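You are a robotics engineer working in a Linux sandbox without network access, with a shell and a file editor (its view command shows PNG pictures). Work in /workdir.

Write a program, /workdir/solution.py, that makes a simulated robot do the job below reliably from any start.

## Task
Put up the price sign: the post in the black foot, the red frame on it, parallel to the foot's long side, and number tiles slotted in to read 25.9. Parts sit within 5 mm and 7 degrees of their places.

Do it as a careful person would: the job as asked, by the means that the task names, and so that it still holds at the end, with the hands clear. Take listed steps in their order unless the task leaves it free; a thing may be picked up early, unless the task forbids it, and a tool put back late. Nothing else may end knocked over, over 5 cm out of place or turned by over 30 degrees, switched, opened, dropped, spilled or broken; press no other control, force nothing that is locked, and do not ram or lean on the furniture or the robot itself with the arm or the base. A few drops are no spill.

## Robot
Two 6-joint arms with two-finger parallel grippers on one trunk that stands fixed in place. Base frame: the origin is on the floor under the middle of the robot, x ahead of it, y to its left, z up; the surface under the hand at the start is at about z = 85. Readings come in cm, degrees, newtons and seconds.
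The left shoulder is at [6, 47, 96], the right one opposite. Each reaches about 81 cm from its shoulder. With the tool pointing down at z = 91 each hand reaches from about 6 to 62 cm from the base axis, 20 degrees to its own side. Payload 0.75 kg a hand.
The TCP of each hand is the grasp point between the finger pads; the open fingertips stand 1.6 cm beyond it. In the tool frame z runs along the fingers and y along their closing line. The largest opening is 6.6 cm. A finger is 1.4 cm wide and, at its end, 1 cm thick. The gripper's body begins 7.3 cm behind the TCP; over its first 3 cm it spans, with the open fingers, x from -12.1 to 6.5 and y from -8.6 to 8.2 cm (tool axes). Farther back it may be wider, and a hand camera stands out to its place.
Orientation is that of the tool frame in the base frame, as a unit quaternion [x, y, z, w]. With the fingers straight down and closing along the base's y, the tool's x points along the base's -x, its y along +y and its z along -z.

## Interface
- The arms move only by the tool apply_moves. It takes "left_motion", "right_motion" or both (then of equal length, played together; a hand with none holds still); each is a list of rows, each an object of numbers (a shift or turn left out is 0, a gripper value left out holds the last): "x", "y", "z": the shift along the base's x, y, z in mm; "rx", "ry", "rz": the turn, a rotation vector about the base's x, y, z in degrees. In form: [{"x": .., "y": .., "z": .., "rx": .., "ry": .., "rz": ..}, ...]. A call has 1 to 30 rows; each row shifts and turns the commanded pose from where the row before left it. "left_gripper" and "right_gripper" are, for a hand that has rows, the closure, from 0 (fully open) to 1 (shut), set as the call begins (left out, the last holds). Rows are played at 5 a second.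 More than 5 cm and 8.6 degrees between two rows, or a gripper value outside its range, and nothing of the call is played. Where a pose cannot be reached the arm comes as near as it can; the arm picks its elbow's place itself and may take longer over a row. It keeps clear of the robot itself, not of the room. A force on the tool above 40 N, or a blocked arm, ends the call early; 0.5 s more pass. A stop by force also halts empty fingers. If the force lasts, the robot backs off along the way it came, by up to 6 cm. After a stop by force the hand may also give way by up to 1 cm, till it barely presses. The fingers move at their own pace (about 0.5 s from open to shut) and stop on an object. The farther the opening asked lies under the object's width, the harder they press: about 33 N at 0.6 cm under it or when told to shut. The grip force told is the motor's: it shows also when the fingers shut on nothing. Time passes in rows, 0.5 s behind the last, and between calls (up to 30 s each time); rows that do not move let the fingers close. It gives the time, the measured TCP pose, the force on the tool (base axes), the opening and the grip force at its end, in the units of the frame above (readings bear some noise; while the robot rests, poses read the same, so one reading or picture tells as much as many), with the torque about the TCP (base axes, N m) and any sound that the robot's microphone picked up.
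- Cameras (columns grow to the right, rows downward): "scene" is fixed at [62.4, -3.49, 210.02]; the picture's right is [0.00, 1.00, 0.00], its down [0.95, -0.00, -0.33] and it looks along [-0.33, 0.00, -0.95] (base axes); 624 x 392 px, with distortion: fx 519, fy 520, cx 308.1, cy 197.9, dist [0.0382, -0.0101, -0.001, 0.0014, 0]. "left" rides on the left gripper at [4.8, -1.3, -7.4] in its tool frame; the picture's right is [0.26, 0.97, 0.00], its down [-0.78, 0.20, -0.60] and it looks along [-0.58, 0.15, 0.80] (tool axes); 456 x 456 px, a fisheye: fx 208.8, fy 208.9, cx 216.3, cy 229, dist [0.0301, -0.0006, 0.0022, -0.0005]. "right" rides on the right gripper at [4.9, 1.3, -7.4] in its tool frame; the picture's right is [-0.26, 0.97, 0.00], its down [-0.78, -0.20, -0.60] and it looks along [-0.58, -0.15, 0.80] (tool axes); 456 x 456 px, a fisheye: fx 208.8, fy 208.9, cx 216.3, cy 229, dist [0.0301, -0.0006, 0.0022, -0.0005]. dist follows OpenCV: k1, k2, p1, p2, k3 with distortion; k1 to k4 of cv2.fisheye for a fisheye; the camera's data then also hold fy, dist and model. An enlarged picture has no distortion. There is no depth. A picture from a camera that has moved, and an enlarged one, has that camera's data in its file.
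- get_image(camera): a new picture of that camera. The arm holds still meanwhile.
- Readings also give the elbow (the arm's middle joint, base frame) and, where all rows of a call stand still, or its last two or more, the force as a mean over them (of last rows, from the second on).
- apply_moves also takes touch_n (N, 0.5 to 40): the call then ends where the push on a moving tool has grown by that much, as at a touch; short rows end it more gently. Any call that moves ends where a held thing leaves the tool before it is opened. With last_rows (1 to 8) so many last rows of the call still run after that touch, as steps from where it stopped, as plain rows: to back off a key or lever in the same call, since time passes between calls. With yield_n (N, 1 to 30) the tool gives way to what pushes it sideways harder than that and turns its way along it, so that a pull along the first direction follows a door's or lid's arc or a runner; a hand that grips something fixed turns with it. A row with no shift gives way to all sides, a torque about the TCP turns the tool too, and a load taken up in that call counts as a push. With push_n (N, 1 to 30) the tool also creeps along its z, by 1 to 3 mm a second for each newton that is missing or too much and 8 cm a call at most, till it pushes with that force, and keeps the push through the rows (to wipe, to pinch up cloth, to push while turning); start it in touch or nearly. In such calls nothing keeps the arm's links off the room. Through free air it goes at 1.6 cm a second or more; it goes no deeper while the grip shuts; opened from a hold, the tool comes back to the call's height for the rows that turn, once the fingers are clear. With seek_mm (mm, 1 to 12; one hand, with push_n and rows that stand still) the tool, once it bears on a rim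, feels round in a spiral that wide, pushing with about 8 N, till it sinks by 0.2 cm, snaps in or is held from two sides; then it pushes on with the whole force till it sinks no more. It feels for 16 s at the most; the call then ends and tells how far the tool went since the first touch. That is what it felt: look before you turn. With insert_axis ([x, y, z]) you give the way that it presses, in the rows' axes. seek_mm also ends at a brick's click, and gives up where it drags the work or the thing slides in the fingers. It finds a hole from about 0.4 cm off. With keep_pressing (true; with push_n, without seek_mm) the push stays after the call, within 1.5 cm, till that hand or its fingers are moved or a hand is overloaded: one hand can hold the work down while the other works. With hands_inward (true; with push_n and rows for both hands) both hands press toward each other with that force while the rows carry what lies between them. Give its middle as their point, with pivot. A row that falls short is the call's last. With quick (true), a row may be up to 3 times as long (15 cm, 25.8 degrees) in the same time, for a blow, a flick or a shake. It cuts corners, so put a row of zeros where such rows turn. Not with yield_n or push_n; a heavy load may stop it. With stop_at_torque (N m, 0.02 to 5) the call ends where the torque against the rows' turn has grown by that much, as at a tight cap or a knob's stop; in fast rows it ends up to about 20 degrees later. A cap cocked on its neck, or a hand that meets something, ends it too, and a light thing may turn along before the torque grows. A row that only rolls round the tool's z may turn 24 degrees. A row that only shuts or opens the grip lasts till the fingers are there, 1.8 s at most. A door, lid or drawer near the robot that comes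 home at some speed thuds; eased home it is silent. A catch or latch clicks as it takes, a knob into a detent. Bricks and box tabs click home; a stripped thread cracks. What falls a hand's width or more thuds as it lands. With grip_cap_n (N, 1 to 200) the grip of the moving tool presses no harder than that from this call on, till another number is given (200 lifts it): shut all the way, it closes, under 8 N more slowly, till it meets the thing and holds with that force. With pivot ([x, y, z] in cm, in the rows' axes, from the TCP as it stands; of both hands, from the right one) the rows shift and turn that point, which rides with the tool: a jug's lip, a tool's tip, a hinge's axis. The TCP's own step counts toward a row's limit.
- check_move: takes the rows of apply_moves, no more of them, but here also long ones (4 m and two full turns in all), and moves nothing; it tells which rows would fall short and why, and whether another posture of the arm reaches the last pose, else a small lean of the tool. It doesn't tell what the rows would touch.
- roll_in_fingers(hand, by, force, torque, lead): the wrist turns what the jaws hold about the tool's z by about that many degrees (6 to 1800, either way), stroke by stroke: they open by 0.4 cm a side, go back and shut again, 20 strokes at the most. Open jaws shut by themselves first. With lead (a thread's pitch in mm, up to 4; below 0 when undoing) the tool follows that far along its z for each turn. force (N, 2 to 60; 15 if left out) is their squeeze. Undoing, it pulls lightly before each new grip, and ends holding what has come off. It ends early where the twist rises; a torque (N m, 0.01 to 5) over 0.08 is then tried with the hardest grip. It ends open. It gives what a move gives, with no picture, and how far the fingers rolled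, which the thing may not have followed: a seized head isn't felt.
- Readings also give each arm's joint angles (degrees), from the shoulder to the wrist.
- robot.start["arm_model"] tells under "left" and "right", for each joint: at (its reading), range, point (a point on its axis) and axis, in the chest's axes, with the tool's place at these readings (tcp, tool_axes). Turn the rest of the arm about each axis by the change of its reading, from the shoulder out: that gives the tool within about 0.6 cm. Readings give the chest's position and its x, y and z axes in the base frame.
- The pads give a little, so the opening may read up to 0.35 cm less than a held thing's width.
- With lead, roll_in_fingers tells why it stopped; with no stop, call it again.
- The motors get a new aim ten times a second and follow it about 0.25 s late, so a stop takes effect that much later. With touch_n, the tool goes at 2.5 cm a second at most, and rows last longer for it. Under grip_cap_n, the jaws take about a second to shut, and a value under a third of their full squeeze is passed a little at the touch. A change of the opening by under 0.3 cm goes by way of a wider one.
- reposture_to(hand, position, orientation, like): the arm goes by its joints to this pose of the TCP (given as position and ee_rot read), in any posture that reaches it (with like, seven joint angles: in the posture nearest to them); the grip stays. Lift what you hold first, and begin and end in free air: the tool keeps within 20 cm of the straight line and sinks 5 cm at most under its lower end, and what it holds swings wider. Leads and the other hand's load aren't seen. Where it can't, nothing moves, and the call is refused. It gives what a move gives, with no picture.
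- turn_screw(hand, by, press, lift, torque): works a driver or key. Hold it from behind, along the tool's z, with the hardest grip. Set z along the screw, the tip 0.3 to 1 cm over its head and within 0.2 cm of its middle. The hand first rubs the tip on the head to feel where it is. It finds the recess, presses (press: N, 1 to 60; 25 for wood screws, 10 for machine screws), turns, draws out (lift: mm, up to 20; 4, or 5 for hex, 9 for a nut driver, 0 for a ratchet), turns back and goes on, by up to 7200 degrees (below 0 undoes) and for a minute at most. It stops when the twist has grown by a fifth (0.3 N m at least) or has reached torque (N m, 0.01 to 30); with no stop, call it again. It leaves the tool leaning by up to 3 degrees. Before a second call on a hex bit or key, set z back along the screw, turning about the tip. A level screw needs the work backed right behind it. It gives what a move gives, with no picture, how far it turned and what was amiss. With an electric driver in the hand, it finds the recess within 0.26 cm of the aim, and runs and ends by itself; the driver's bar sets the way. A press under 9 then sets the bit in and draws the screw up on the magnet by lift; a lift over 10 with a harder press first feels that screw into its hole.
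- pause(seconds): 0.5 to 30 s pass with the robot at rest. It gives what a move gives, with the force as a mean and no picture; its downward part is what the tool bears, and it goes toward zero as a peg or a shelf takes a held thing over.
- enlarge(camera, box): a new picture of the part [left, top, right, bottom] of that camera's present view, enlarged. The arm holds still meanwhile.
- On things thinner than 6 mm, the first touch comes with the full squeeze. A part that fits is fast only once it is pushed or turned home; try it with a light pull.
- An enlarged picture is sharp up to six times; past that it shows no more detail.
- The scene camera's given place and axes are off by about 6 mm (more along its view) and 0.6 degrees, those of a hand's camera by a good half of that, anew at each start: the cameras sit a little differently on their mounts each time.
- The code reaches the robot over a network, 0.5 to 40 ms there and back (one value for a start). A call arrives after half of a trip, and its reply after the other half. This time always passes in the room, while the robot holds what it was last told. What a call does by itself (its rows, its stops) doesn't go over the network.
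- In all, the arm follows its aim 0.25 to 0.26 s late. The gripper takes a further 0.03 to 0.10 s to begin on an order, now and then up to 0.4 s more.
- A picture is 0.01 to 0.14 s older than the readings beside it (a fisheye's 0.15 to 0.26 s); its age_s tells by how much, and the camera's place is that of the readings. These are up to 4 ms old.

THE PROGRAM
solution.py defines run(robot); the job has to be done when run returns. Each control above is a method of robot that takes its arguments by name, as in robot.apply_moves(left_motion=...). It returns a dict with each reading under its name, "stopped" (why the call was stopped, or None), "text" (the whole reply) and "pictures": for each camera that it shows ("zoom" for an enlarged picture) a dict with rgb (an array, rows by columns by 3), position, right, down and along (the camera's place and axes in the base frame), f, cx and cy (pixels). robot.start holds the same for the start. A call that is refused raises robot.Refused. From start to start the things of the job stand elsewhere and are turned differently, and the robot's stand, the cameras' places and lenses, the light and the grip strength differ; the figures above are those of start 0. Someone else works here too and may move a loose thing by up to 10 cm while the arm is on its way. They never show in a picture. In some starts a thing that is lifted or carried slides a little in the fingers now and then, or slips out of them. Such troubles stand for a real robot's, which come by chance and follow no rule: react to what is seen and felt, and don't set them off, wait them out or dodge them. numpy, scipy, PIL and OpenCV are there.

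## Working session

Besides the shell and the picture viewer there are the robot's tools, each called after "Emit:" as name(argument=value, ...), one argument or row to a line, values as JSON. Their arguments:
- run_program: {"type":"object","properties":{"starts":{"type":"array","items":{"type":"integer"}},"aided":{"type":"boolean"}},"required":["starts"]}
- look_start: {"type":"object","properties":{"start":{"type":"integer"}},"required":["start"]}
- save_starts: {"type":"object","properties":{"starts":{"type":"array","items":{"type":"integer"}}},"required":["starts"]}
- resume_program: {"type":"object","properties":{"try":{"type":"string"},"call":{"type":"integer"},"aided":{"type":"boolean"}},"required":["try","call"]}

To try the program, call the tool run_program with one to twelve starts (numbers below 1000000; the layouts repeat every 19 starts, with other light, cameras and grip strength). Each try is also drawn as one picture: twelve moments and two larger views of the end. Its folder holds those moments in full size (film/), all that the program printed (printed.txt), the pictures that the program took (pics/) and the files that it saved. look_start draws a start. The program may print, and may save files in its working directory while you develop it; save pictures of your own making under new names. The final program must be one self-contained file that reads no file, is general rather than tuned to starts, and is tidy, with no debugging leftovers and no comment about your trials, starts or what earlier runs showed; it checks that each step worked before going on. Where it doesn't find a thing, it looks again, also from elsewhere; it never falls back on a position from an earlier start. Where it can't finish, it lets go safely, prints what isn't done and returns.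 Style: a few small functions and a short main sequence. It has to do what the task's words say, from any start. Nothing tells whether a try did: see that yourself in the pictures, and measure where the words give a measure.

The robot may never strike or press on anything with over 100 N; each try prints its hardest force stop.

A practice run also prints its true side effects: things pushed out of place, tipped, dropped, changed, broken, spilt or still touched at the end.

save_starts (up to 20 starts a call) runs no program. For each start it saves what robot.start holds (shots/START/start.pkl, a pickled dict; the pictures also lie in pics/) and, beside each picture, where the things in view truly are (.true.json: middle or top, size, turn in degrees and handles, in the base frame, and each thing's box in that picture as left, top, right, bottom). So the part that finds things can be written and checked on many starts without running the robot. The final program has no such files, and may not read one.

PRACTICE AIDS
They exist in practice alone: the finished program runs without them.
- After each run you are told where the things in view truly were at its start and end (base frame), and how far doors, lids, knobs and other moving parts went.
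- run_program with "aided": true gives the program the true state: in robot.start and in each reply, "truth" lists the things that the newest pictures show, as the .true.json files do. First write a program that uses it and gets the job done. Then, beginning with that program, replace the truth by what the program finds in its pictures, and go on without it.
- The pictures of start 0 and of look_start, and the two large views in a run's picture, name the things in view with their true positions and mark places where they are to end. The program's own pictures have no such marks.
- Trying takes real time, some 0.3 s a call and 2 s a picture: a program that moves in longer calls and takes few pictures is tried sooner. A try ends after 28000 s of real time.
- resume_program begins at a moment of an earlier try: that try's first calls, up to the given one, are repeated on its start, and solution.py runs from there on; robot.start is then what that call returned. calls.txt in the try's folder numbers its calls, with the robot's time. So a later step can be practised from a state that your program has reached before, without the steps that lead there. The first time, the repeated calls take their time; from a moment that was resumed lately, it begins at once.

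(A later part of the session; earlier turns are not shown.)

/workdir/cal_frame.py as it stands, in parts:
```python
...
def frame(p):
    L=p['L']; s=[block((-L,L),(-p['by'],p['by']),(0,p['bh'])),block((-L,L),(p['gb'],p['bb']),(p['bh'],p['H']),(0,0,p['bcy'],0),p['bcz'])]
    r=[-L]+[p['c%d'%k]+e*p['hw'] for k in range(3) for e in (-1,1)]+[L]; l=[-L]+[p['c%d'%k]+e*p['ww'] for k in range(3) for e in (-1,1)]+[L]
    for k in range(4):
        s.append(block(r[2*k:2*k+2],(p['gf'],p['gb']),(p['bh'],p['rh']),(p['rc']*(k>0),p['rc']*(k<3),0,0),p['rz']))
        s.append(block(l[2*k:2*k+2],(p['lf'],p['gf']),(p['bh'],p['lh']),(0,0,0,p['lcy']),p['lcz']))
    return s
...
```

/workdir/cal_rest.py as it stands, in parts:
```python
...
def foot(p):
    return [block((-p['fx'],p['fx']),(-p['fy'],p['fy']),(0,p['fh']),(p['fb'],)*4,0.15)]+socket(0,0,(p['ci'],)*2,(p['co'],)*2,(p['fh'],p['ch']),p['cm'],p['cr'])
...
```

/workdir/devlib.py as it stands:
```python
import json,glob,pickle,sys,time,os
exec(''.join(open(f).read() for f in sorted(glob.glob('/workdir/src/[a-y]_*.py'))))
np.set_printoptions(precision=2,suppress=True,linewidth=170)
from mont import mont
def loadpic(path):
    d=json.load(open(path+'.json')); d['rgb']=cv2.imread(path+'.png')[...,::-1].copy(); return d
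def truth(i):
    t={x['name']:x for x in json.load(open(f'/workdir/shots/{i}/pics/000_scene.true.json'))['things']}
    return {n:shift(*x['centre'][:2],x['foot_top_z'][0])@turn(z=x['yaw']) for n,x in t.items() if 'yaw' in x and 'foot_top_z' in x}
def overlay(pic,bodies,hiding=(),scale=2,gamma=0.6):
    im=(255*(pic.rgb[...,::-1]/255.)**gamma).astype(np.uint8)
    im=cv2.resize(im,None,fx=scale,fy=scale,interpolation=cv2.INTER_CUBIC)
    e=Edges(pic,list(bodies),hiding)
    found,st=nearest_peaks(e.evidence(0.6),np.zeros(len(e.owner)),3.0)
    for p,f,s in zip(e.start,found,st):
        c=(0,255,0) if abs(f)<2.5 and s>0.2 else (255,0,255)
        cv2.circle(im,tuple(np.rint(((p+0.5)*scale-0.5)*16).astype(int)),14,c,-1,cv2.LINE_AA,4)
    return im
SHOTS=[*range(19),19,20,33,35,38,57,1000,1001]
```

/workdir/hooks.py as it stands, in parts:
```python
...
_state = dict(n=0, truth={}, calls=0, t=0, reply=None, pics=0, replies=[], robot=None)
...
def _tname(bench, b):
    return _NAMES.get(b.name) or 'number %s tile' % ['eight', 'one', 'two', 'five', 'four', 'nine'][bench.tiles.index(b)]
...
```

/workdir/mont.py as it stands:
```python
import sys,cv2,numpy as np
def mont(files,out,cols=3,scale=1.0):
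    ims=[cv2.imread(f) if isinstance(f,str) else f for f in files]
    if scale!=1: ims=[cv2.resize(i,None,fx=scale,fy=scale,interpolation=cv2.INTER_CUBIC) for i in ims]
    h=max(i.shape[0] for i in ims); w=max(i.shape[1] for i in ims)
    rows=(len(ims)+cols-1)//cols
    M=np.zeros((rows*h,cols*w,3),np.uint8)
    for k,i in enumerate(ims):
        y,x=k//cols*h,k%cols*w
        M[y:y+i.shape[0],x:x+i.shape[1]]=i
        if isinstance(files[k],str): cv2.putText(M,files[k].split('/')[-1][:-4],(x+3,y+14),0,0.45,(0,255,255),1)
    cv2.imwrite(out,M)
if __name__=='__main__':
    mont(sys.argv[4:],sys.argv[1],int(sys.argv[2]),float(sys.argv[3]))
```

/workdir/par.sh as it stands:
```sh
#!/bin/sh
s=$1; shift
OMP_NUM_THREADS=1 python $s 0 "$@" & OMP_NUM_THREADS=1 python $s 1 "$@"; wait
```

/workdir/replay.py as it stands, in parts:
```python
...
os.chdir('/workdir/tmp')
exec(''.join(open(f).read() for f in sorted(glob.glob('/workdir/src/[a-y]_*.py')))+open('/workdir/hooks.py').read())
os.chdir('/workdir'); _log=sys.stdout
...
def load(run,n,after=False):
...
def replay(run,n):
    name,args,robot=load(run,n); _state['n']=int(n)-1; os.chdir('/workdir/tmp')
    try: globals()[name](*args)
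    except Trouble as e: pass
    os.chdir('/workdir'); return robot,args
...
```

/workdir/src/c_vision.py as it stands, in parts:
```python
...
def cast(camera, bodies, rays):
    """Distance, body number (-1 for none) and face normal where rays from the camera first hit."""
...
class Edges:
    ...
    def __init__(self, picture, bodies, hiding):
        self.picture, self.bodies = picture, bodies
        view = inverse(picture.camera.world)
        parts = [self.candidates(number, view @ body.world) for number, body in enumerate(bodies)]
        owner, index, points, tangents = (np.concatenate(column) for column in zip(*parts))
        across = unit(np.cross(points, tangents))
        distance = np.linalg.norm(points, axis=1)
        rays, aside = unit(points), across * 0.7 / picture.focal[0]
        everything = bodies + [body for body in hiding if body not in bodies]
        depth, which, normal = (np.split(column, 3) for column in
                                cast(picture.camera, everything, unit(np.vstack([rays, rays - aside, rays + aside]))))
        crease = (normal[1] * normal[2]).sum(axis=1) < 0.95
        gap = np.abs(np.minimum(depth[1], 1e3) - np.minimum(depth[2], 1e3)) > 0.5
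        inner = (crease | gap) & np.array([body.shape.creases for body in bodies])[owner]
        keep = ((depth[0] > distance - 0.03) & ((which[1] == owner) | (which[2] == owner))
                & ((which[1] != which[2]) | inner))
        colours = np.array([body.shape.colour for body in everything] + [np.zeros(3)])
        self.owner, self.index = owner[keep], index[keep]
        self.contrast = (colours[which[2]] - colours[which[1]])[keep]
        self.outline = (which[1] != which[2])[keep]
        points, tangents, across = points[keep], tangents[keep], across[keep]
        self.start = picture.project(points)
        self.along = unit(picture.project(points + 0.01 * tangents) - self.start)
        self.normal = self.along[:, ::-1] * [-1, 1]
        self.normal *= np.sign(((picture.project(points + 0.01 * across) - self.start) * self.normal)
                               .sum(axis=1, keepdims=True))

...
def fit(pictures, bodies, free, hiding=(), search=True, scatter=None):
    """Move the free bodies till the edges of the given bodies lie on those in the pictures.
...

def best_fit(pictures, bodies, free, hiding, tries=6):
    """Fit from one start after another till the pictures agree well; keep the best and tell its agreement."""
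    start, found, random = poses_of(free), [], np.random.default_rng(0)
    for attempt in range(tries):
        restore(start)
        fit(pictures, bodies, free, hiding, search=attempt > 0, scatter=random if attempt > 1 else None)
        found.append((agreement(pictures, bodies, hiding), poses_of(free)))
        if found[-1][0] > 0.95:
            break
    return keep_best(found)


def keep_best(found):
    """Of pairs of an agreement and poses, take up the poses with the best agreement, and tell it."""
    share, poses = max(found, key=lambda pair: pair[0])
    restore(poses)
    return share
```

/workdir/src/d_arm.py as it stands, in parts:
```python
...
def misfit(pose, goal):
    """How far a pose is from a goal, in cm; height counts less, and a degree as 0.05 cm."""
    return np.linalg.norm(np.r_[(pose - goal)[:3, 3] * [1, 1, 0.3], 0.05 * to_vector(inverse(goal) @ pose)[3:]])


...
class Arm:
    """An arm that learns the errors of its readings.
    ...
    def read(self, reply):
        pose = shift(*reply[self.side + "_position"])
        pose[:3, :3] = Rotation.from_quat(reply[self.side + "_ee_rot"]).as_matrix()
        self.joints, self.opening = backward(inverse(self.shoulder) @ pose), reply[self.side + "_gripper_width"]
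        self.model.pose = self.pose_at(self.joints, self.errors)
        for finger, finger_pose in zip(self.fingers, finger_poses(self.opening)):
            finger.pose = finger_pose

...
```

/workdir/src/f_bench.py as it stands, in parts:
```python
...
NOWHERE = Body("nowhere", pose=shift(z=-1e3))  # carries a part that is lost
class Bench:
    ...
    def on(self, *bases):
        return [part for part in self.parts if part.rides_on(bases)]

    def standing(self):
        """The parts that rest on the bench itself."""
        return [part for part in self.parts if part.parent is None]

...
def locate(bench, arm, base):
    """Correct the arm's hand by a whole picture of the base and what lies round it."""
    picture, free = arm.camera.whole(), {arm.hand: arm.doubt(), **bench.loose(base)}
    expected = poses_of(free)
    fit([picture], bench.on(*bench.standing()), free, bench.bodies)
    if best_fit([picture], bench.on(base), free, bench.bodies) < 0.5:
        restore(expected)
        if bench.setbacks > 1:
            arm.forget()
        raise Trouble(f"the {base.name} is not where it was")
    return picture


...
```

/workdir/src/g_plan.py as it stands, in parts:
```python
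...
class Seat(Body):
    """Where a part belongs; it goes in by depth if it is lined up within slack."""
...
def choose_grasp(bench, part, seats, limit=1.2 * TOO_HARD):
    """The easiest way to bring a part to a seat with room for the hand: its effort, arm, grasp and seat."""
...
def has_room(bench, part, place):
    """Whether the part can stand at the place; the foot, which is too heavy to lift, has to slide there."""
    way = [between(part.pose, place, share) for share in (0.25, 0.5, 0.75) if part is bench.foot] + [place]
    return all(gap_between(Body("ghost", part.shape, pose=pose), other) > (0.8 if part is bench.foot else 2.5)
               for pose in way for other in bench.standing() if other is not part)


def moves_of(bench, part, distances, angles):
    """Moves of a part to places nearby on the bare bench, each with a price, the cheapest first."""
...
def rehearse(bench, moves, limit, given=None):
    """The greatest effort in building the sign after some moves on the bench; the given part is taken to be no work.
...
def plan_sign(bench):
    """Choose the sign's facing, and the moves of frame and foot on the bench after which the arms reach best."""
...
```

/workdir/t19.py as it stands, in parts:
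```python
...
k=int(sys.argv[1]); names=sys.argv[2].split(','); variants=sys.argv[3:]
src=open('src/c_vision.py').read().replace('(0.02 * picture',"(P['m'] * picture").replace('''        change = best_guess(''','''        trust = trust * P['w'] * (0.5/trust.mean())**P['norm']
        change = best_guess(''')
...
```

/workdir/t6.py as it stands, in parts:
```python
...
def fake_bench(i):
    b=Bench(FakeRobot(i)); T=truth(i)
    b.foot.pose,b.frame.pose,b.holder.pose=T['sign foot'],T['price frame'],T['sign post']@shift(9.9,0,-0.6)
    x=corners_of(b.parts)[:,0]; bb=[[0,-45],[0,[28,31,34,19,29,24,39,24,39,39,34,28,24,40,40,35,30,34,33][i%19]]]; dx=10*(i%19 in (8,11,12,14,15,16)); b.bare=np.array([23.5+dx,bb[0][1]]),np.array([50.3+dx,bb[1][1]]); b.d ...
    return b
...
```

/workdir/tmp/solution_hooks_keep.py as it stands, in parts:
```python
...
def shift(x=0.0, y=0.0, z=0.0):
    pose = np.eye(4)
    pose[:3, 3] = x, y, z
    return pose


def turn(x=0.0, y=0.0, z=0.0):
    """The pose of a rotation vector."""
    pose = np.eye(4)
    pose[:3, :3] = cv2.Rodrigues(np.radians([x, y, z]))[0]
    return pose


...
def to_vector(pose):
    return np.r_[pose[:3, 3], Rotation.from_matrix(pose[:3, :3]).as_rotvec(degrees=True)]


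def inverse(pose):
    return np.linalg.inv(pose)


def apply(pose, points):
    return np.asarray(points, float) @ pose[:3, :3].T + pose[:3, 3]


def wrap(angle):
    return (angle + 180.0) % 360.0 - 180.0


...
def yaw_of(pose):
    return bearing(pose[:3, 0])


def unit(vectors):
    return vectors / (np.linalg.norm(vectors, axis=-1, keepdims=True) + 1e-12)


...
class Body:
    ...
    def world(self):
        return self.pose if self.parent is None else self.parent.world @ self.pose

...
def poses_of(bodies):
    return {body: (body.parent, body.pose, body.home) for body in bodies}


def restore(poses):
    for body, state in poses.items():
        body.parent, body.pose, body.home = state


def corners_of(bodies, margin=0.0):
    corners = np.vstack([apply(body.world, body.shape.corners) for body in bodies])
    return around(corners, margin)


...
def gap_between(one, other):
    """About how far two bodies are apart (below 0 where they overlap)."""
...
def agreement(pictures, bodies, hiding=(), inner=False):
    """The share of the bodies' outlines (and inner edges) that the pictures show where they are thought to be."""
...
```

```bash
cd /workdir && sed -i "s#glob.glob('/workdir/src/\[a-y\]_\*.py')#glob.glob('/workdir/'+os.environ.get('SRC','src')+'/[a-y]_*.py')#" replay.py && grep -n SRC replay.py | cut -c1-150 && cat > t44.py <<'E'
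"""SRC=dir python t44.py PART KIND TAG GLOB : replay all recorded looks of a kind, save the results"""
import sys
exec(open('/workdir/replay.py').read().split("if __name__")[0])
part,kind,tag,pat=int(sys.argv[1]),sys.argv[2],sys.argv[3],sys.argv[4]
Arm.rest=lambda s: s.read(s.robot.pause(seconds=0.5)) if any(r[1] is None for r in s.robot.replies) and (s.held or kind=='look') else None
out={}
inner=globals()[kind].__closure__
fn=[c.cell_contents for c in inner if callable(c.cell_contents) and getattr(c.cell_contents,'__name__','')==kind][0]
_log=open(os.devnull,'w')
for f in sorted(glob.glob(f'runs/{pat}/s*.pkl'))[part::2]:
    if pickle.load(open(f,'rb'))[0]!=kind: continue
    run=f.split('/')[1]; n=f[-7:-4]
    name,args,robot=load(run,n); bench,arm=args[:2]; t=_time.process_time(); exp=arm.hand.pose
    try: fn(*args)
    except Trouble as e: out[run,n]=None; continue
    t=_time.process_time()-t
    if kind=='look_at_load':
        seat=args[2]; a,b=arm.held,seat.parent; T=_state['truth']; ta,tb=T.get(_tname(bench,a)),T.get(_tname(bench,b))
        if not ta or not tb: continue
        mid=lambda x: apply(x.world,[0,0,x.shape.corners[:,2].max()/2])
        d=((np.array(ta['centre'])-tb['centre'])-(mid(a)-mid(b)))@b.world[:3,:3]
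        out[run,n]=dict(name=a.name,d=d,t=t,off=to_vector(inverse(seat.world)@a.world),base=[agreement([p],bench.on(seat.root),bench.bodies) for p in robot.taken],part=[agreement([p],[a],bench.bodies) for p in robot.taken])
    else:
        base=args[2]
        out[run,n]=dict(name=base.name,hand=to_vector(arm.hand.pose),mis=misfit(arm.hand.pose,exp),t=t,ag=[agreement([p],bench.on(base),bench.bodies) for p in robot.taken],inner=[agreement([p],bench.on(base),bench.bodies,True) for p in robot.taken])
pickle.dump(out,open(f'tmp/res_{kind}_{tag}_{part}.pkl','wb'))
E
cat > t45.py <<'E'
import pickle,sys,numpy as np
np.set_printoptions(precision=2,suppress=True,linewidth=200,floatmode='fixed')
kind=sys.argv[1]; R={}
for tag in sys.argv[2:]:
    r={}
    for k in (0,1): r.update(pickle.load(open(f'tmp/res_{kind}_{tag}_{k}.pkl','rb')))
    R[tag]=r
    print(tag,'n',len(r),'troubles',sum(v is None for v in r.values()),'cpu %.2f'%np.mean([v['t'] for v in r.values() if v]))
    if kind=='look_at_load':
        for nm in('post','frame','tile'):
            vs=[v for v in r.values() if v and v['name']==nm]; d=np.array([v['d'] for v in vs]); e=np.linalg.norm(d[:,:2],axis=1)
            print('  ',nm,len(vs),'rms',np.sqrt((d**2).mean(0)),'xy pct',np.percentile(e,[50,90,97,100]),'>0.3:',(e>0.3).sum(),'base',np.mean([v['base'] for v in vs],0),'part',np.mean([v['part'] for v in vs],0))
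    else:
        for nm in('foot','frame','holder'):
            vs=[v for v in r.values() if v and v['name']==nm]
            print('  ',nm,len(vs),'mis',np.percentile([v['mis'] for v in vs],[50,90,97,100]),'ag',np.mean([v['ag'] for v in vs],0),'inner',np.mean([v['inner'] for v in vs],0),'zoom<.6:',sum(v['ag'][1]<0.6 for v in vs))
tags=sys.argv[2:]
for k in sorted(R[tags[0]]):
    vs=[R[t].get(k) for t in tags]
    if any(v is None for v in vs):
        if not all(v is None for v in vs): print(k,[v is not None for v in vs])
        continue
    if kind=='look_at_load':
        if max(np.linalg.norm(v['d'][:2]) for v in vs)>0.33: print(k,vs[0]['name'],*[v['d'] for v in vs])
    elif max(np.abs(v['hand']-vs[0]['hand'])[:3].max() for v in vs)>0.3: print(k,vs[0]['name'],*['%s %s'%(v['hand'][:3],np.array(v['inner'])) for v in vs])
E
SRC=old/src9 ./par.sh t44.py look_at_load old '04[123]_*' ; python t45.py look_at_load old
```

```text
4:exec(''.join(open(f).read() for f in sorted(glob.glob('/workdir/'+os.environ.get('SRC','src')+'/[a-y]_*.py')))+open('/workdir/hooks.py').read())
old n 337 troubles 0 cpu 2.12
   post 69 rms [0.07 0.07 0.13] xy pct [0.07 0.16 0.22 0.23] >0.3: 0 base [0.82 0.97 0.87 0.96] part [0.88 0.88 0.90 0.91]
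   frame 73 rms [0.21 0.51 0.20] xy pct [0.10 0.39 1.55 2.58] >0.3: 8 base [0.91 0.86 0.86 0.85] part [0.83 0.80 0.94 0.83]
   tile 195 rms [0.05 0.09 0.08] xy pct [0.08 0.16 0.19 0.33] >0.3: 2 base [0.87 0.83 0.92 0.78] part [0.87 0.86 0.98 0.95]
('041_start132', '037') tile [ 0.10 -0.32 -0.05]
('043_start156', '025') frame [-0.04  0.41 -0.06]
('043_start156', '026') frame [ 0.01  0.55 -0.11]
('043_start156', '027') frame [-0.05  1.02 -0.30]
('043_start156', '028') frame [ 0.02  1.19 -0.43]
('043_start156', '029') frame [ 0.00  1.42 -0.49]
('043_start156', '030') frame [-0.02  1.57 -0.47]
('043_start156', '031') frame [-1.15  2.29 -0.01]
('043_start156', '032') frame [-1.08  2.35 -0.59]
```

```bash
cd /workdir && python - <<'E'
p='src/c_vision.py'; s=open(p).read()
s=s.replace('''                & ((which[1] != which[2]) | inner))
''','''                & ((which[1] != which[2]) | inner))
        for side in (-6, 6):  # an edge close beside a nearer body would be mistaken for that body's outline
            nearest, beside, _ = cast(picture.camera, everything, unit(rays + side * aside)[keep])
            keep[keep] = (beside == owner[keep]) | (nearest > distance[keep] - 1)
''')
open(p,'w').write(s)
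E
./par.sh t44.py look_at_load m6 '04[123]_*' ; python t45.py look_at_load old m6
```

```text
old n 337 troubles 0 cpu 2.12
   post 69 rms [0.07 0.07 0.13] xy pct [0.07 0.16 0.22 0.23] >0.3: 0 base [0.82 0.97 0.87 0.96] part [0.88 0.88 0.90 0.91]
   frame 73 rms [0.21 0.51 0.20] xy pct [0.10 0.39 1.55 2.58] >0.3: 8 base [0.91 0.86 0.86 0.85] part [0.83 0.80 0.94 0.83]
   tile 195 rms [0.05 0.09 0.08] xy pct [0.08 0.16 0.19 0.33] >0.3: 2 base [0.87 0.83 0.92 0.78] part [0.87 0.86 0.98 0.95]
m6 n 337 troubles 0 cpu 2.96
   post 69 rms [0.07 0.07 0.13] xy pct [0.07 0.17 0.22 0.23] >0.3: 0 base [0.85 0.97 0.88 0.96] part [0.88 0.89 0.90 0.92]
   frame 73 rms [0.08 0.08 0.17] xy pct [0.08 0.17 0.26 0.32] >0.3: 1 base [0.91 0.93 0.88 0.93] part [0.84 0.81 0.97 0.85]
   tile 195 rms [0.05 0.07 0.08] xy pct [0.07 0.14 0.17 0.25] >0.3: 0 base [0.88 0.86 0.92 0.81] part [0.87 0.86 0.98 0.95]
('041_start132', '037') tile [ 0.10 -0.32 -0.05] [ 0.09 -0.05 -0.08]
('043_start156', '025') frame [-0.04  0.41 -0.06] [-0.01 -0.09  0.06]
('043_start156', '026') frame [ 0.01  0.55 -0.11] [ 0.00 -0.13  0.02]
('043_start156', '027') frame [-0.05  1.02 -0.30] [-0.07 -0.02  0.02]
('043_start156', '028') frame [ 0.02  1.19 -0.43] [-0.01 -0.04  0.01]
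('043_start156', '029') frame [ 0.00  1.42 -0.49] [-0.03  0.01 -0.01]
('043_start156', '030') frame [-0.02  1.57 -0.47] [-0.05  0.02 -0.04]
('043_start156', '031') frame [-1.15  2.29 -0.01] [-0.09  0.03 -0.02]
('043_start156', '032') frame [-1.08  2.35 -0.59] [-0.07 -0.04 -0.03]
```

```bash
cd /workdir && python - <<'E'
p='src/c_vision.py'; s=open(p).read()
a=s.index("        rays, aside = unit(points), across * 0.7"); b=s.index("        colours = np.array([body.shape.colour")
s=s[:a]+'''        rays = np.vstack([unit(points) + across * pixels / picture.focal[0] for pixels in (0, -0.7, 0.7, -4.2, 4.2)])
        everything = bodies + [body for body in hiding if body not in bodies]
        depth, which, normal = (np.array(np.split(column, 5))
                                for column in cast(picture.camera, everything, unit(rays)))
        crease = (normal[1] * normal[2]).sum(axis=1) < 0.95
        gap = np.abs(np.minimum(depth[1], 1e3) - np.minimum(depth[2], 1e3)) > 0.5
        inner = (crease | gap) & np.array([body.shape.creases for body in bodies])[owner]
        crowded = ((which[3:] != owner) & (depth[3:] < distance - 1)).any(axis=0)  # by a nearer body's outline
        keep = ((depth[0] > distance - 0.03) & ((which[1] == owner) | (which[2] == owner))
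                & ((which[1] != which[2]) | inner) & ~crowded)
'''+s[b:]
open(p,'w').write(s)
E
SRC=old/src9 ./par.sh t44.py look old '04[123]_*' ; ./par.sh t44.py look m6 '04[123]_*' ; python t45.py look old m6
```

```text
Still running in the background as job /tmp/bash_jobs.1000/f502a8eb4651 (pid 5975).
```

```bash
cd /workdir && cat t6.py | cut -c1-220; ls t*.py; grep -l "foot is not where" runs/0[34]*/log.txt | while read f; do echo $f; grep "find foot" $f | awk '{print $(NF-4),$(NF-3),$(NF-1)}' | uniq | head -3; done
```

```text
from devlib import *
class FakeRobot:
    def __init__(s,i): s.start=pickle.load(open(f'/workdir/shots/{i}/start.pkl','rb'))
def fake_bench(i):
    b=Bench(FakeRobot(i)); T=truth(i)
    b.foot.pose,b.frame.pose,b.holder.pose=T['sign foot'],T['price frame'],T['sign post']@shift(9.9,0,-0.6)
    x=corners_of(b.parts)[:,0]; bb=[[0,-45],[0,[28,31,34,19,29,24,39,24,39,39,34,28,24,40,40,35,30,34,33][i%19]]]; dx=10*(i%19 in (8,11,12,14,15,16)); b.bare=np.array([23.5+dx,bb[0][1]]),np.array([50.3+dx,bb[1][1]]); b.d
    return b
def show(b,place):
    out=[]
    for p,pl in place:
        e,a,g,s=choose_grasp(b,p,[Seat(None,pl,0)]); out.append('MOVE %s %s %d %s %.2f'%(p.name,(pl-p.world)[:2,3].round().astype(int).tolist(),round(wrap(yaw_of(pl)-yaw_of(p.world))),a.side[0],e)); s.take(p)
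    while p:=next_part(b):
        e,a,g,s=choose_grasp(b,p,seats_of(b,p)); s.take(p)
        out.append('%s %s %.2f x%.0f h%.0f t%.0f'%(p.name if p not in b.digits else '259'[b.digits.index(p)],a.side[0],e,apply(g,[.3,0,.9])[0],wrap(bearing(g[:3,1])-90),np.degrees(np.arccos(-g[2,2]))))
    return ' | '.join(out)
if __name__=='__main__':
  for i in map(int,sys.argv[1:]) if sys.argv[1:] else range(19):
    b=fake_bench(i); t=time.time(); f=b.foot.pose
    try: place=plan_sign(b)
    except Trouble as e: print(i,e); continue
    print(i,'%.0fs'%(time.time()-t),b.facing,'y%d'%b.bare[1][1],show(b,place))
t10.py
t11.py
t12.py
t13.py
t14.py
t15.py
t16.py
t17.py
t18.py
t19.py
t2.py
t20.py
t21.py
t22.py
t23.py
t24.py
t25.py
t26.py
t27.py
t28.py
t29.py
t3.py
t30.py
t31.py
t4.py
t40.py
t41.py
t42.py
t43.py
t44.py
t45.py
t5.py
t6.py
t7.py
t8.py
t9.py
t_find.py
t_plan.py
t_plan2.py
test_glide.py
test_settle.py
runs/031_start102/log.txt
runs/031_start111/log.txt
runs/032_start0/log.txt
[33.4, 2.4, 90.0
runs/032_start10/log.txt
[37.7, 1.8, 145.0
[34.9, 0.2, 119.0
[35.1, -0.2, 106.0
runs/032_start2/log.txt
[38.8, 0.5, 86.0
runs/032_start4/log.txt
[36.1, 0.0, -17.0
[33.1, -2.2, -5.0
runs/034_start0/log.txt
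[33.4, 2.4, 90.0
runs/034_start1/log.txt
[39.3, -0.8, 47.0
[39.5, -0.6, 73.0
runs/034_start4/log.txt
[36.1, 0.0, -17.0
[34.3, -5.7, -17.0
runs/034_start5/log.txt
[31.7, -2.5, 173.0
runs/035_start13/log.txt
[38.1, 4.7, 170.0
[32.8, 12.5, 172.0
[30.4, 8.7, -103.0
runs/035_start2/log.txt
[38.8, 0.5, 86.0
[38.6, 0.5, 88.0
runs/035_start7/log.txt
[31.6, 3.8, -27.0
[31.2, -0.1, -2.0
[27.0, -2.4, -2.0
runs/036_start7/log.txt
[31.6, 3.8, -27.0
[33.5, -3.0, -27.0
[32.3, -3.5, -1.0
runs/038_start118/log.txt
[36.1, 0.0, -17.0
[40.3, 5.9, -18.0
[36.1, 6.4, 47.0
runs/038_start126/log.txt
[41.6, -8.3, -101.0
runs/041_start134/log.txt
[39.3, -0.8, 47.0
[33.4, 2.1, 45.0
runs/041_start137/log.txt
[36.1, 0.0, -17.0
[39.9, 6.7, -21.0
[35.8, 7.2, 44.0
runs/042_start139/log.txt
[38.5, 7.8, 69.0
[39.7, 14.2, 69.0
[34.0, 3.7, 84.0
runs/042_start160/log.txt
[45.5, 5.8, 84.0
runs/043_start147/log.txt
[49.2, 10.0, 154.0
[48.7, 19.5, 158.0
runs/043_start160/log.txt
[45.5, 5.8, 84.0
[42.1, 4.0, 85.0
```

```bash
cd /workdir && cat /tmp/bash_jobs.1000/f502a8eb4651/std*
```

```text
old n 692 troubles 11 cpu 1.21
   foot 278 mis [0.26 0.87 1.39 2.65] ag [0.86 0.88] inner [0.83 0.80] zoom<.6: 10
   frame 114 mis [0.22 0.72 0.95 1.16] ag [0.87 0.93] inner [0.85 0.91] zoom<.6: 4
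   holder 289 mis [0.13 0.38 0.58 1.38] ag [0.83 0.89] inner [0.85 0.83] zoom<.6: 3
m6 n 692 troubles 12 cpu 1.19
   foot 277 mis [0.26 0.87 1.39 2.65] ag [0.87 0.88] inner [0.84 0.80] zoom<.6: 9
   frame 114 mis [0.22 0.72 0.95 1.27] ag [0.87 0.93] inner [0.85 0.91] zoom<.6: 3
   holder 289 mis [0.13 0.37 0.59 1.37] ag [0.83 0.89] inner [0.86 0.83] zoom<.6: 3
('041_start121', '013') [True, False]
('041_start128', '013') frame [ 0.28 -0.09  0.14] [0.85 0.89] [ 0.56 -0.15 -0.25] [0.84 0.73]
('041_start129', '010') foot [-0.24 -0.05  0.19] [0.72 0.65] [-0.12 -0.01 -0.26] [0.83 0.70]
('041_start130', '019') foot [0.55 0.27 0.16] [0.92 0.86] [ 0.63  0.08 -0.18] [0.88 0.85]
('042_start138', '007') foot [-0.02  1.17 -0.07] [0.85 0.85] [-0.86  1.39 -0.08] [0.78 0.64]
('042_start139', '005') foot [-1.45 -0.06  0.05] [0.74 0.68] [-0.77 -0.40 -0.02] [0.83 0.84]
('043_start150', '008') foot [-0.04 -1.17  0.14] [0.78 0.87] [-0.66 -0.84  0.25] [0.67 0.69]
```

```bash
cd /workdir && python replay.py 041_start121 13; grep -B3 -A3 s013 runs/041_start121/log.txt | cut -c1-200
```

```text
[0 0s] TROUBLE the foot is not where it was
[0 0s] s013 look left foot [ 0.38 -0.39 -0.21 -1.58 -0.25 -0.13] 58
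[49 117s] PLAN 0 [('foot', [0.0, -4.0], 26)] 3s
[49 117s] GRASP foot left x 0.0 heading 90 tilt 30  strain 0.00
[55 132s] s012 look left foot [ 0.38 -0.39 -0.21 -1.58 -0.25 -0.13] 98/93
[59 138s] s013 look left foot [ 0.64 -0.33 -0.05 -1.30 -1.19 -0.14] 80/71
[61 146s]   held 2.77 [-0.03  0.00  0.03  0.00  0.23  0.00]
[70 168s] s014 find foot scene [30.49  1.31 87.08] x [-1.00  0.03  0.00] z [0.00 0.00 1.00] 100 [31.4, -0.1, 86.9] -2.0 0
[71 168s] s015 find frame scene [43.60 -1.00 90.58] x [-0.20 -0.98  0.00] z [0.00 0.00 1.00] 99 [44.6, -1.8, 88.8] -102.0 0
```

View /workdir/tmp/a.jpg

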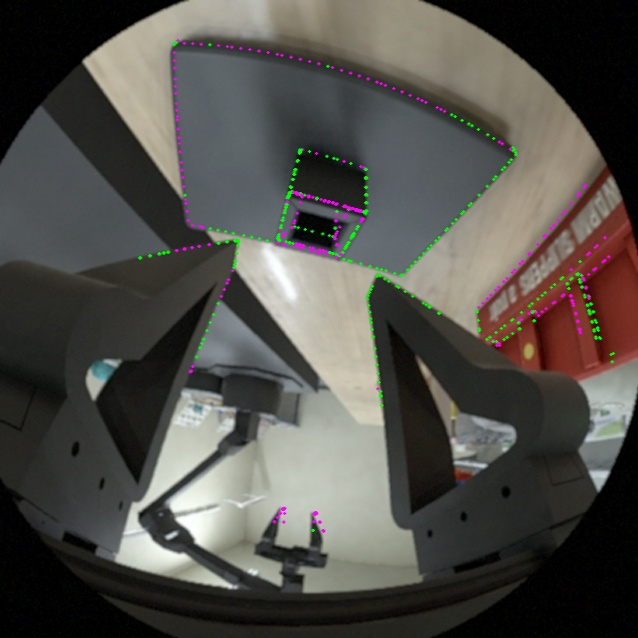

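```bash
cd /workdir && python - <<'E'
p='src/c_vision.py'; s=open(p).read()
a=s.index("def best_fit("); b=s.index("def keep_best(")
s=s[:a]+'''def best_fit(pictures, bodies, free, hiding, tries=6, landmarks=()):
    """Fit from one start after another till the pictures agree well; keep the best and tell its agreement.

    The second start is where the landmarks, if there are any, put the free bodies.
    """
    start, found, random = poses_of(free), [], np.random.default_rng(0)
    for attempt in range(tries):
        restore(start)
        if attempt == 1 and landmarks:
            fit(pictures, landmarks, free, hiding)
        fit(pictures, bodies, free, hiding, search=attempt > bool(landmarks), scatter=random if attempt > 2 else None)
        found.append((np.mean([agreement(pictures, bodies, hiding, inner) for inner in (False, True)]), poses_of(free)))
        if found[-1][0] > 0.93:
            break
    keep_best(found)
    return agreement(pictures, bodies, hiding)


'''+s[b:]
s=s.replace("scatter=random if attempt > 2 else None)","scatter=random if attempt > 1 else None)")
open(p,'w').write(s)
p='src/f_bench.py'; s=open(p).read()
s=s.replace('''    fit([picture], bench.on(*bench.standing()), free, bench.bodies)
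    if best_fit([picture], bench.on(base), free, bench.bodies) < 0.5:''','''    if best_fit([picture], bench.on(base), free, bench.bodies, 7, bench.on(*bench.standing())) < 0.5:''')
open(p,'w').write(s)
E
./par.sh t44.py look rk '04[123]_*' ; python t45.py look old rk
```

```text
old n 692 troubles 11 cpu 1.21
   foot 278 mis [0.26 0.87 1.39 2.65] ag [0.86 0.88] inner [0.83 0.80] zoom<.6: 10
   frame 114 mis [0.22 0.72 0.95 1.16] ag [0.87 0.93] inner [0.85 0.91] zoom<.6: 4
   holder 289 mis [0.13 0.38 0.58 1.38] ag [0.83 0.89] inner [0.85 0.83] zoom<.6: 3
rk n 692 troubles 11 cpu 1.37
   foot 278 mis [0.26 0.86 1.39 2.65] ag [0.87 0.90] inner [0.84 0.80] zoom<.6: 6
   frame 114 mis [0.21 0.63 0.95 1.17] ag [0.87 0.93] inner [0.85 0.91] zoom<.6: 3
   holder 289 mis [0.13 0.37 0.55 1.37] ag [0.83 0.89] inner [0.86 0.83] zoom<.6: 2
('041_start121', '011') holder [ 0.78  0.16 -0.24] [0.82 0.92] [ 0.40  0.20 -0.36] [0.85 0.58]
('041_start128', '013') frame [ 0.28 -0.09  0.14] [0.85 0.89] [ 0.55 -0.16 -0.26] [0.84 0.73]
('041_start129', '010') foot [-0.24 -0.05  0.19] [0.72 0.65] [-0.12 -0.01 -0.26] [0.83 0.69]
('041_start130', '005') foot [-1.80 -0.63  0.18] [0.64 0.71] [-0.86 -0.57  0.04] [0.86 0.85]
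('041_start130', '019') foot [0.55 0.27 0.16] [0.92 0.86] [ 0.63  0.08 -0.18] [0.88 0.85]
('041_start133', '007') foot [ 0.56  0.84 -0.11] [0.78 0.78] [0.06 0.36 0.43] [0.61 0.66]
('042_start139', '005') foot [-1.45 -0.06  0.05] [0.74 0.68] [-0.77 -0.40 -0.02] [0.83 0.84]
('042_start141', '005') foot [1.00 0.86 0.76] [0.74 0.68] [1.21 0.61 0.37] [0.80 0.78]
('042_start141', '021') frame [-0.88 -0.14  0.33] [0.78 0.63] [-0.07 -0.14 -0.16] [0.92 0.91]
('043_start147', '008') foot [-0.40 -0.53 -0.22] [0.76 0.85] [-1.45 -0.28  0.01] [0.72 0.69]
('043_start149', '010') foot [ 0.06 -0.17 -0.25] [0.60 0.37] [ 0.44  0.01 -0.40] [0.75 0.57]
('043_start150', '008') foot [-0.04 -1.17  0.14] [0.78 0.87] [-0.66 -0.84  0.25] [0.67 0.69]
('043_start153', '010') foot [ 0.02  0.05 -0.39] [0.91 0.39] [-0.05  0.16  0.13] [0.79 0.44]
('043_start156', '006') foot [-0.34 -0.04  0.26] [0.86 0.68] [-0.06  0.03 -0.36] [0.80 0.80]
('043_start156', '008') foot [ 0.95 -0.62  0.90] [0.82 0.71] [-0.34 -0.31  0.72] [0.85 0.88]
('043_start156', '011') foot [-0.44  0.43  0.23] [0.86 0.70] [0.24 0.60 0.07] [0.67 0.63]
('043_start160', '006') foot [0.95 0.70 0.59] [0.67 0.62] [1.39 0.74 0.29] [0.81 0.80]
('043_start160', '011') foot [ 0.34  0.29 -0.48] [0.89 0.57] [ 0.12  0.30 -0.12] [0.90 0.49]
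('043_start160', '030') frame [-0.65 -0.23  0.25] [0.78 0.67] [ 0.15 -0.23 -0.23] [0.91 0.91]
('043_start160', '035') frame [-0.71 -0.04  0.31] [0.78 0.66] [ 0.09 -0.03 -0.16] [0.92 0.91]
('043_start160', '040') frame [-0.72  0.00  0.34] [0.79 0.73] [ 0.07 -0.01 -0.17] [0.91 0.91]
```

```bash
cd /workdir && python replay.py 043_start156 11; cp tmp/a.jpg tmp/b.jpg;  python replay.py 041_start133 7; python mont.py tmp/c.jpg 1 1.0 tmp/b.jpg tmp/a.jpg
```

```text
[0 0s] s011 look right foot [ 0.24  0.60  0.07  0.12 -0.72 -1.01] 77/75
[0 0s] s007 look right foot [ 0.06  0.36  0.43 -0.14 -0.13 -0.64] 77/92
```

View /workdir/tmp/c.jpg

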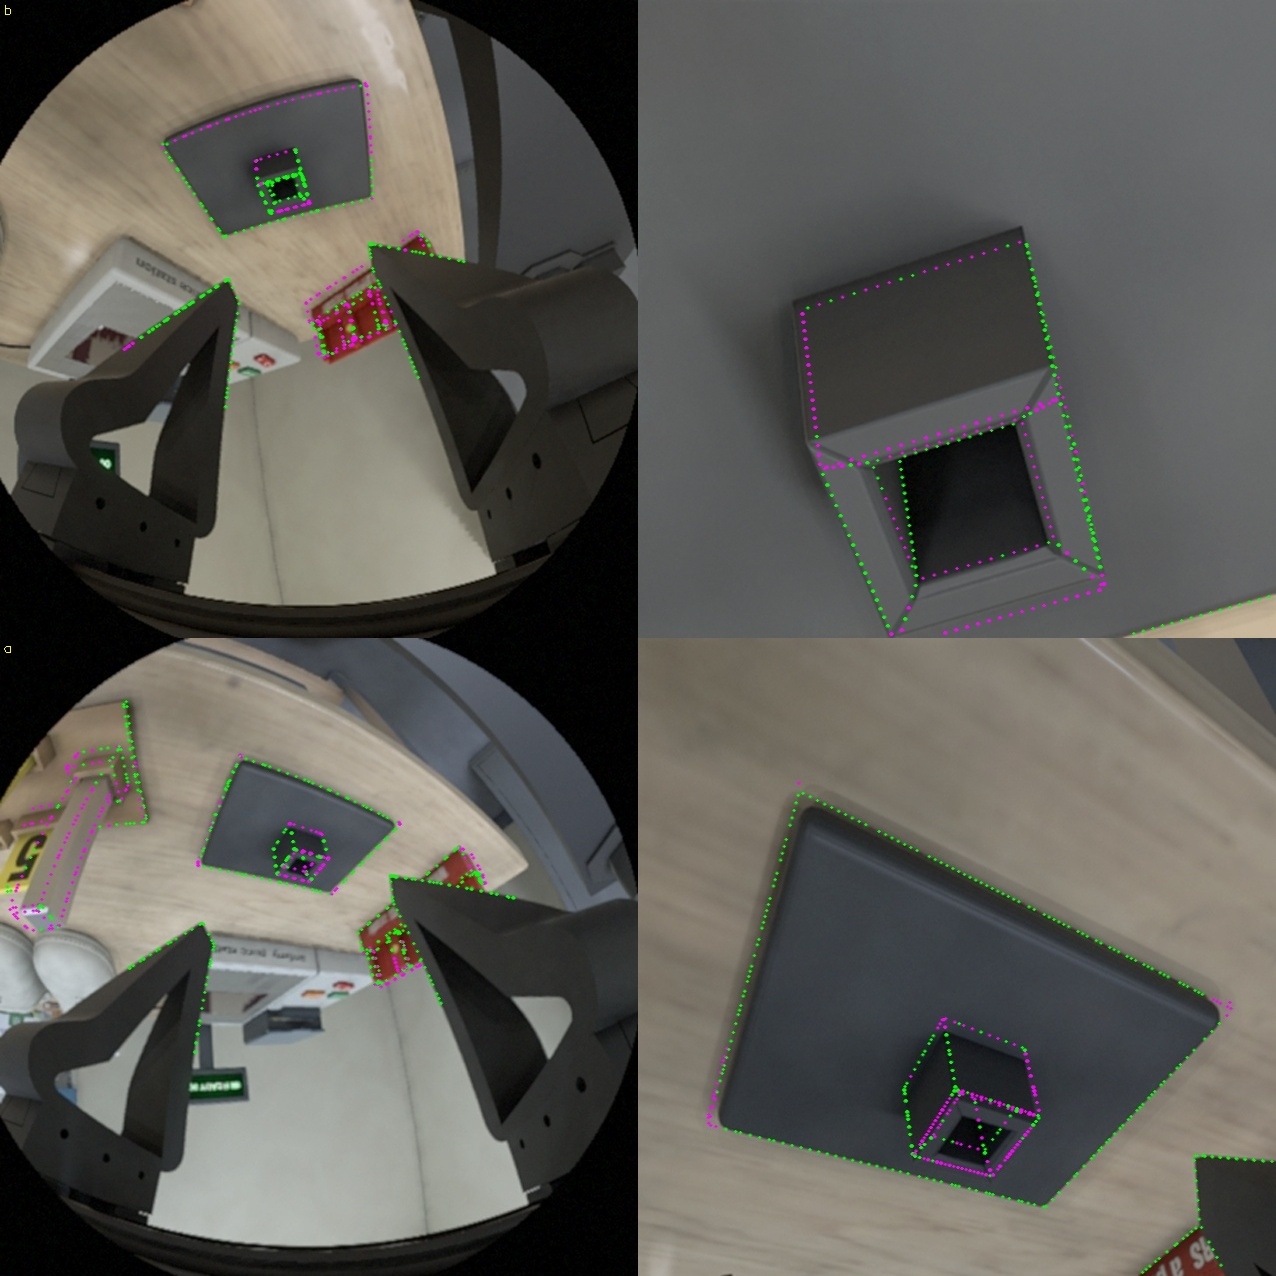

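```bash
cd /workdir; ./par.sh t44.py look_at_load rk '04[123]_*' ; python t45.py look_at_load m6 rk; head -c 1500 devlib.py; grep -o "b.digits.*" t6.py | head -1
```

```text
m6 n 337 troubles 0 cpu 2.96
   post 69 rms [0.07 0.07 0.13] xy pct [0.07 0.17 0.22 0.23] >0.3: 0 base [0.85 0.97 0.88 0.96] part [0.88 0.89 0.90 0.92]
   frame 73 rms [0.08 0.08 0.17] xy pct [0.08 0.17 0.26 0.32] >0.3: 1 base [0.91 0.93 0.88 0.93] part [0.84 0.81 0.97 0.85]
   tile 195 rms [0.05 0.07 0.08] xy pct [0.07 0.14 0.17 0.25] >0.3: 0 base [0.88 0.86 0.92 0.81] part [0.87 0.86 0.98 0.95]
rk n 337 troubles 0 cpu 2.65
   post 69 rms [0.07 0.07 0.13] xy pct [0.07 0.17 0.22 0.24] >0.3: 0 base [0.85 0.98 0.88 0.96] part [0.88 0.90 0.89 0.92]
   frame 73 rms [0.08 0.08 0.17] xy pct [0.08 0.17 0.24 0.32] >0.3: 1 base [0.91 0.93 0.88 0.92] part [0.84 0.81 0.97 0.85]
   tile 195 rms [0.05 0.07 0.08] xy pct [0.07 0.14 0.17 0.27] >0.3: 0 base [0.88 0.86 0.93 0.81] part [0.87 0.86 0.98 0.95]
import json,glob,pickle,sys,time,os
exec(''.join(open(f).read() for f in sorted(glob.glob('/workdir/src/[a-y]_*.py'))))
np.set_printoptions(precision=2,suppress=True,linewidth=170)
from mont import mont
def loadpic(path):
    d=json.load(open(path+'.json')); d['rgb']=cv2.imread(path+'.png')[...,::-1].copy(); return d
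def truth(i):
    t={x['name']:x for x in json.load(open(f'/workdir/shots/{i}/pics/000_scene.true.json'))['things']}
    return {n:shift(*x['centre'][:2],x['foot_top_z'][0])@turn(z=x['yaw']) for n,x in t.items() if 'yaw' in x and 'foot_top_z' in x}
def overlay(pic,bodies,hiding=(),scale=2,gamma=0.6):
    im=(255*(pic.rgb[...,::-1]/255.)**gamma).astype(np.uint8)
    im=cv2.resize(im,None,fx=scale,fy=scale,interpolation=cv2.INTER_CUBIC)
    e=Edges(pic,list(bodies),hiding)
    found,st=nearest_peaks(e.evidence(0.6),np.zeros(len(e.owner)),3.0)
    for p,f,s in zip(e.start,found,st):
        c=(0,255,0) if abs(f)<2.5 and s>0.2 else (255,0,255)
        cv2.circle(im,tuple(np.rint(((p+0.5)*scale-0.5)*16).astype(int)),14,c,-1,cv2.LINE_AA,4)
    return im
SHOTS=[*range(19),19,20,33,35,38,57,1000,1001]
b.digits=[b.tiles[k] for k in (2,3,5)]
```

```bash
cd /workdir && cp -r src old/src10 && cat > t46.py <<'E'
from t6 import *
K=int(sys.argv[2]); only=list(map(int,sys.argv[3:]))
def desc(moves): return [(p.name,(pl-p.world)[:2,3].round().astype(int).tolist(),round(wrap(yaw_of(pl)-yaw_of(p.world)))) for p,pl in moves]
for i in (only or list(range(19)))[int(sys.argv[1])::2]:
    b=fake_bench(i); rnd=np.random.default_rng(i)
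    moves=plan_sign(b)
    if not any(p is b.foot for p,_ in moves): continue
    for p,pl in moves:
        if p is b.frame: p.pose=pl
    base=poses_of(b.parts); n=0; outs=[]
    while n<K:
        restore(base); d=rnd.uniform(6,10); a=rnd.uniform(0,2*np.pi)
        b.foot.pose=shift(d*np.cos(a),d*np.sin(a))@b.foot.pose@turn(z=rnd.uniform(-6,6))
        c=corners_of([b.foot])[:,:2]
        if (c<b.bare[0]-1).any() or (c>b.bare[1]).any() or min(gap_between(b.foot,o) for o in (b.frame,b.holder))<0.3: continue
        n+=1; log=[]; t=time.time(); where=b.foot.pose[:2,3].round()
        try:
            for _ in range(5):
                moves=plan_sign(b)
                if not moves: break
                log+=desc(moves)
                for p,pl in moves: p.pose=pl
            res='ok' if not moves else 'LOOP'
        except Trouble as e: res='FAIL'
        outs.append(res)
        if res!='ok' or len(log)>2 or os.environ.get('V'): print(i,where,res,'%.0fs'%(time.time()-t),log,flush=True)
    print(i,outs.count('ok'),'/',K,flush=True)
E
timeout 570 ./par.sh t46.py 6
```

```text
1 6 / 6
4 6 / 6
7 6 / 6
9 6 / 6
6 6 / 6
13 6 / 6
15 6 / 6
8 6 / 6
17 6 / 6
10 6 / 6
14 [50. 18.] FAIL 17s []
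14 [50.  4.] FAIL 6s []
14 [51.  4.] FAIL 5s []
14 3 / 6
16 6 / 6
18 6 / 6
```

```bash
cd /workdir && cat > t47.py <<'E'
from t6 import *
b=fake_bench(14); moves=plan_sign(b); print(b.bare,[(p.name,pl[:2,3],yaw_of(pl)) for p,pl in moves]); b.frame.pose=moves[0][1]
for xy in ([50,4],[50,18],[48.7,19.5]):
    b.foot.pose=shift(*xy,85)@turn(z=156)
    print(xy,[gap_between(b.foot,o) for o in (b.frame,b.holder,b.post)])
    stats={}
    for price,mv in moves_of(b,b.foot,(0,4,8,12,17,23),(0,13,26,45,65,85))[1:]:
        pl=mv[0][1]
        if not has_room(b,b.foot,pl): k='room'
        else:
            try: choose_grasp(b,b.foot,[Seat(None,pl)],1.3); k='grasp ok'
            except Trouble: k='no grasp'
        if k=='grasp ok':
            for b.facing in (0,180):
                e=rehearse(b,mv,1.3)
                if e<1.3: k='good'; print('   ',pl[:2,3],round(yaw_of(pl)),b.facing,'%.2f %.2f'%(price,e))
        stats[k]=stats.get(k,0)+1
    print(stats)
b.foot.pose=NOWHERE.pose
for yaw in range(0,180,15):
    good=[]
    for x in (38,40,42,44,46):
        for y in (0,3,6,9,12):
            b.foot.pose=shift(x,y,85)@turn(z=yaw)
            es=[]
            for b.facing in (0,180): es.append(rehearse(b,[],1.3,given=b.frame))
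            if min(es)<1.3: good.append((x,y,round(min(es),1)))
    print(yaw,[(x,y,float(e)) for x,y,e in good])
E
python t47.py
```

```text
(array([ 33.5, -45. ]), array([60.3, 40. ])) [('frame', array([37.6, 23.6]), np.float64(86.0)), ('foot', array([38.71,  4.  ]), np.float64(69.00000000000001))]
[50, 4] [np.float64(6.8880155811795465), np.float64(1.8308625724121743), np.float64(3.2498752821191497)]
{'grasp ok': 85, 'room': 215, 'no grasp': 14}
[50, 18] [np.float64(3.0476773959916095), np.float64(15.35382414045913), np.float64(16.50382414045913)]
{'grasp ok': 138, 'room': 140}
[48.7, 19.5] [np.float64(1.938641184359307), np.float64(16.46624812125946), np.float64(17.616248121259456)]
{'grasp ok': 107, 'room': 163}
0 [(38, 0, 1.2)]
15 [(38, 0, 0.3), (38, 3, 0.9), (40, 0, 0.4), (40, 3, 1.2), (42, 0, 0.6), (44, 0, 0.8), (46, 0, 1.2)]
30 [(38, 0, 0.3), (38, 3, 0.3), (38, 6, 0.9), (40, 0, 0.3), (40, 3, 0.4), (40, 6, 1.3), (42, 0, 0.3), (42, 3, 0.6), (44, 0, 0.3), (44, 3, 1.0), (46, 0, 0.5)]
45 [(38, 0, 0.3), (38, 3, 0.3), (38, 6, 0.5), (40, 0, 0.3), (40, 3, 0.3), (40, 6, 0.7), (42, 0, 0.3), (42, 3, 0.4), (42, 6, 1.1), (44, 0, 0.3), (44, 3, 0.6), (46, 0, 0.4), (46, 3, 1.0)]
60 [(38, 0, 0.3), (38, 3, 0.3), (38, 6, 0.4), (38, 9, 1.2), (40, 0, 0.3), (40, 3, 0.3), (40, 6, 0.6), (42, 0, 0.3), (42, 3, 0.4), (42, 6, 1.0), (44, 0, 0.3), (44, 3, 0.6), (46, 0, 0.4), (46, 3, 1.0)]
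75 [(38, 0, 0.3), (38, 3, 0.3), (38, 6, 0.5), (40, 0, 0.3), (40, 3, 0.3), (40, 6, 0.9), (42, 3, 0.5), (44, 0, 0.4), (44, 3, 1.0), (46, 0, 0.7)]
90 [(38, 0, 0.3), (38, 3, 0.4), (38, 6, 1.1), (40, 3, 0.7), (42, 0, 0.6), (42, 3, 1.3), (44, 0, 1.1)]
105 [(38, 0, 0.6), (40, 0, 1.1)]
120 []
135 []
150 []
165 []
```

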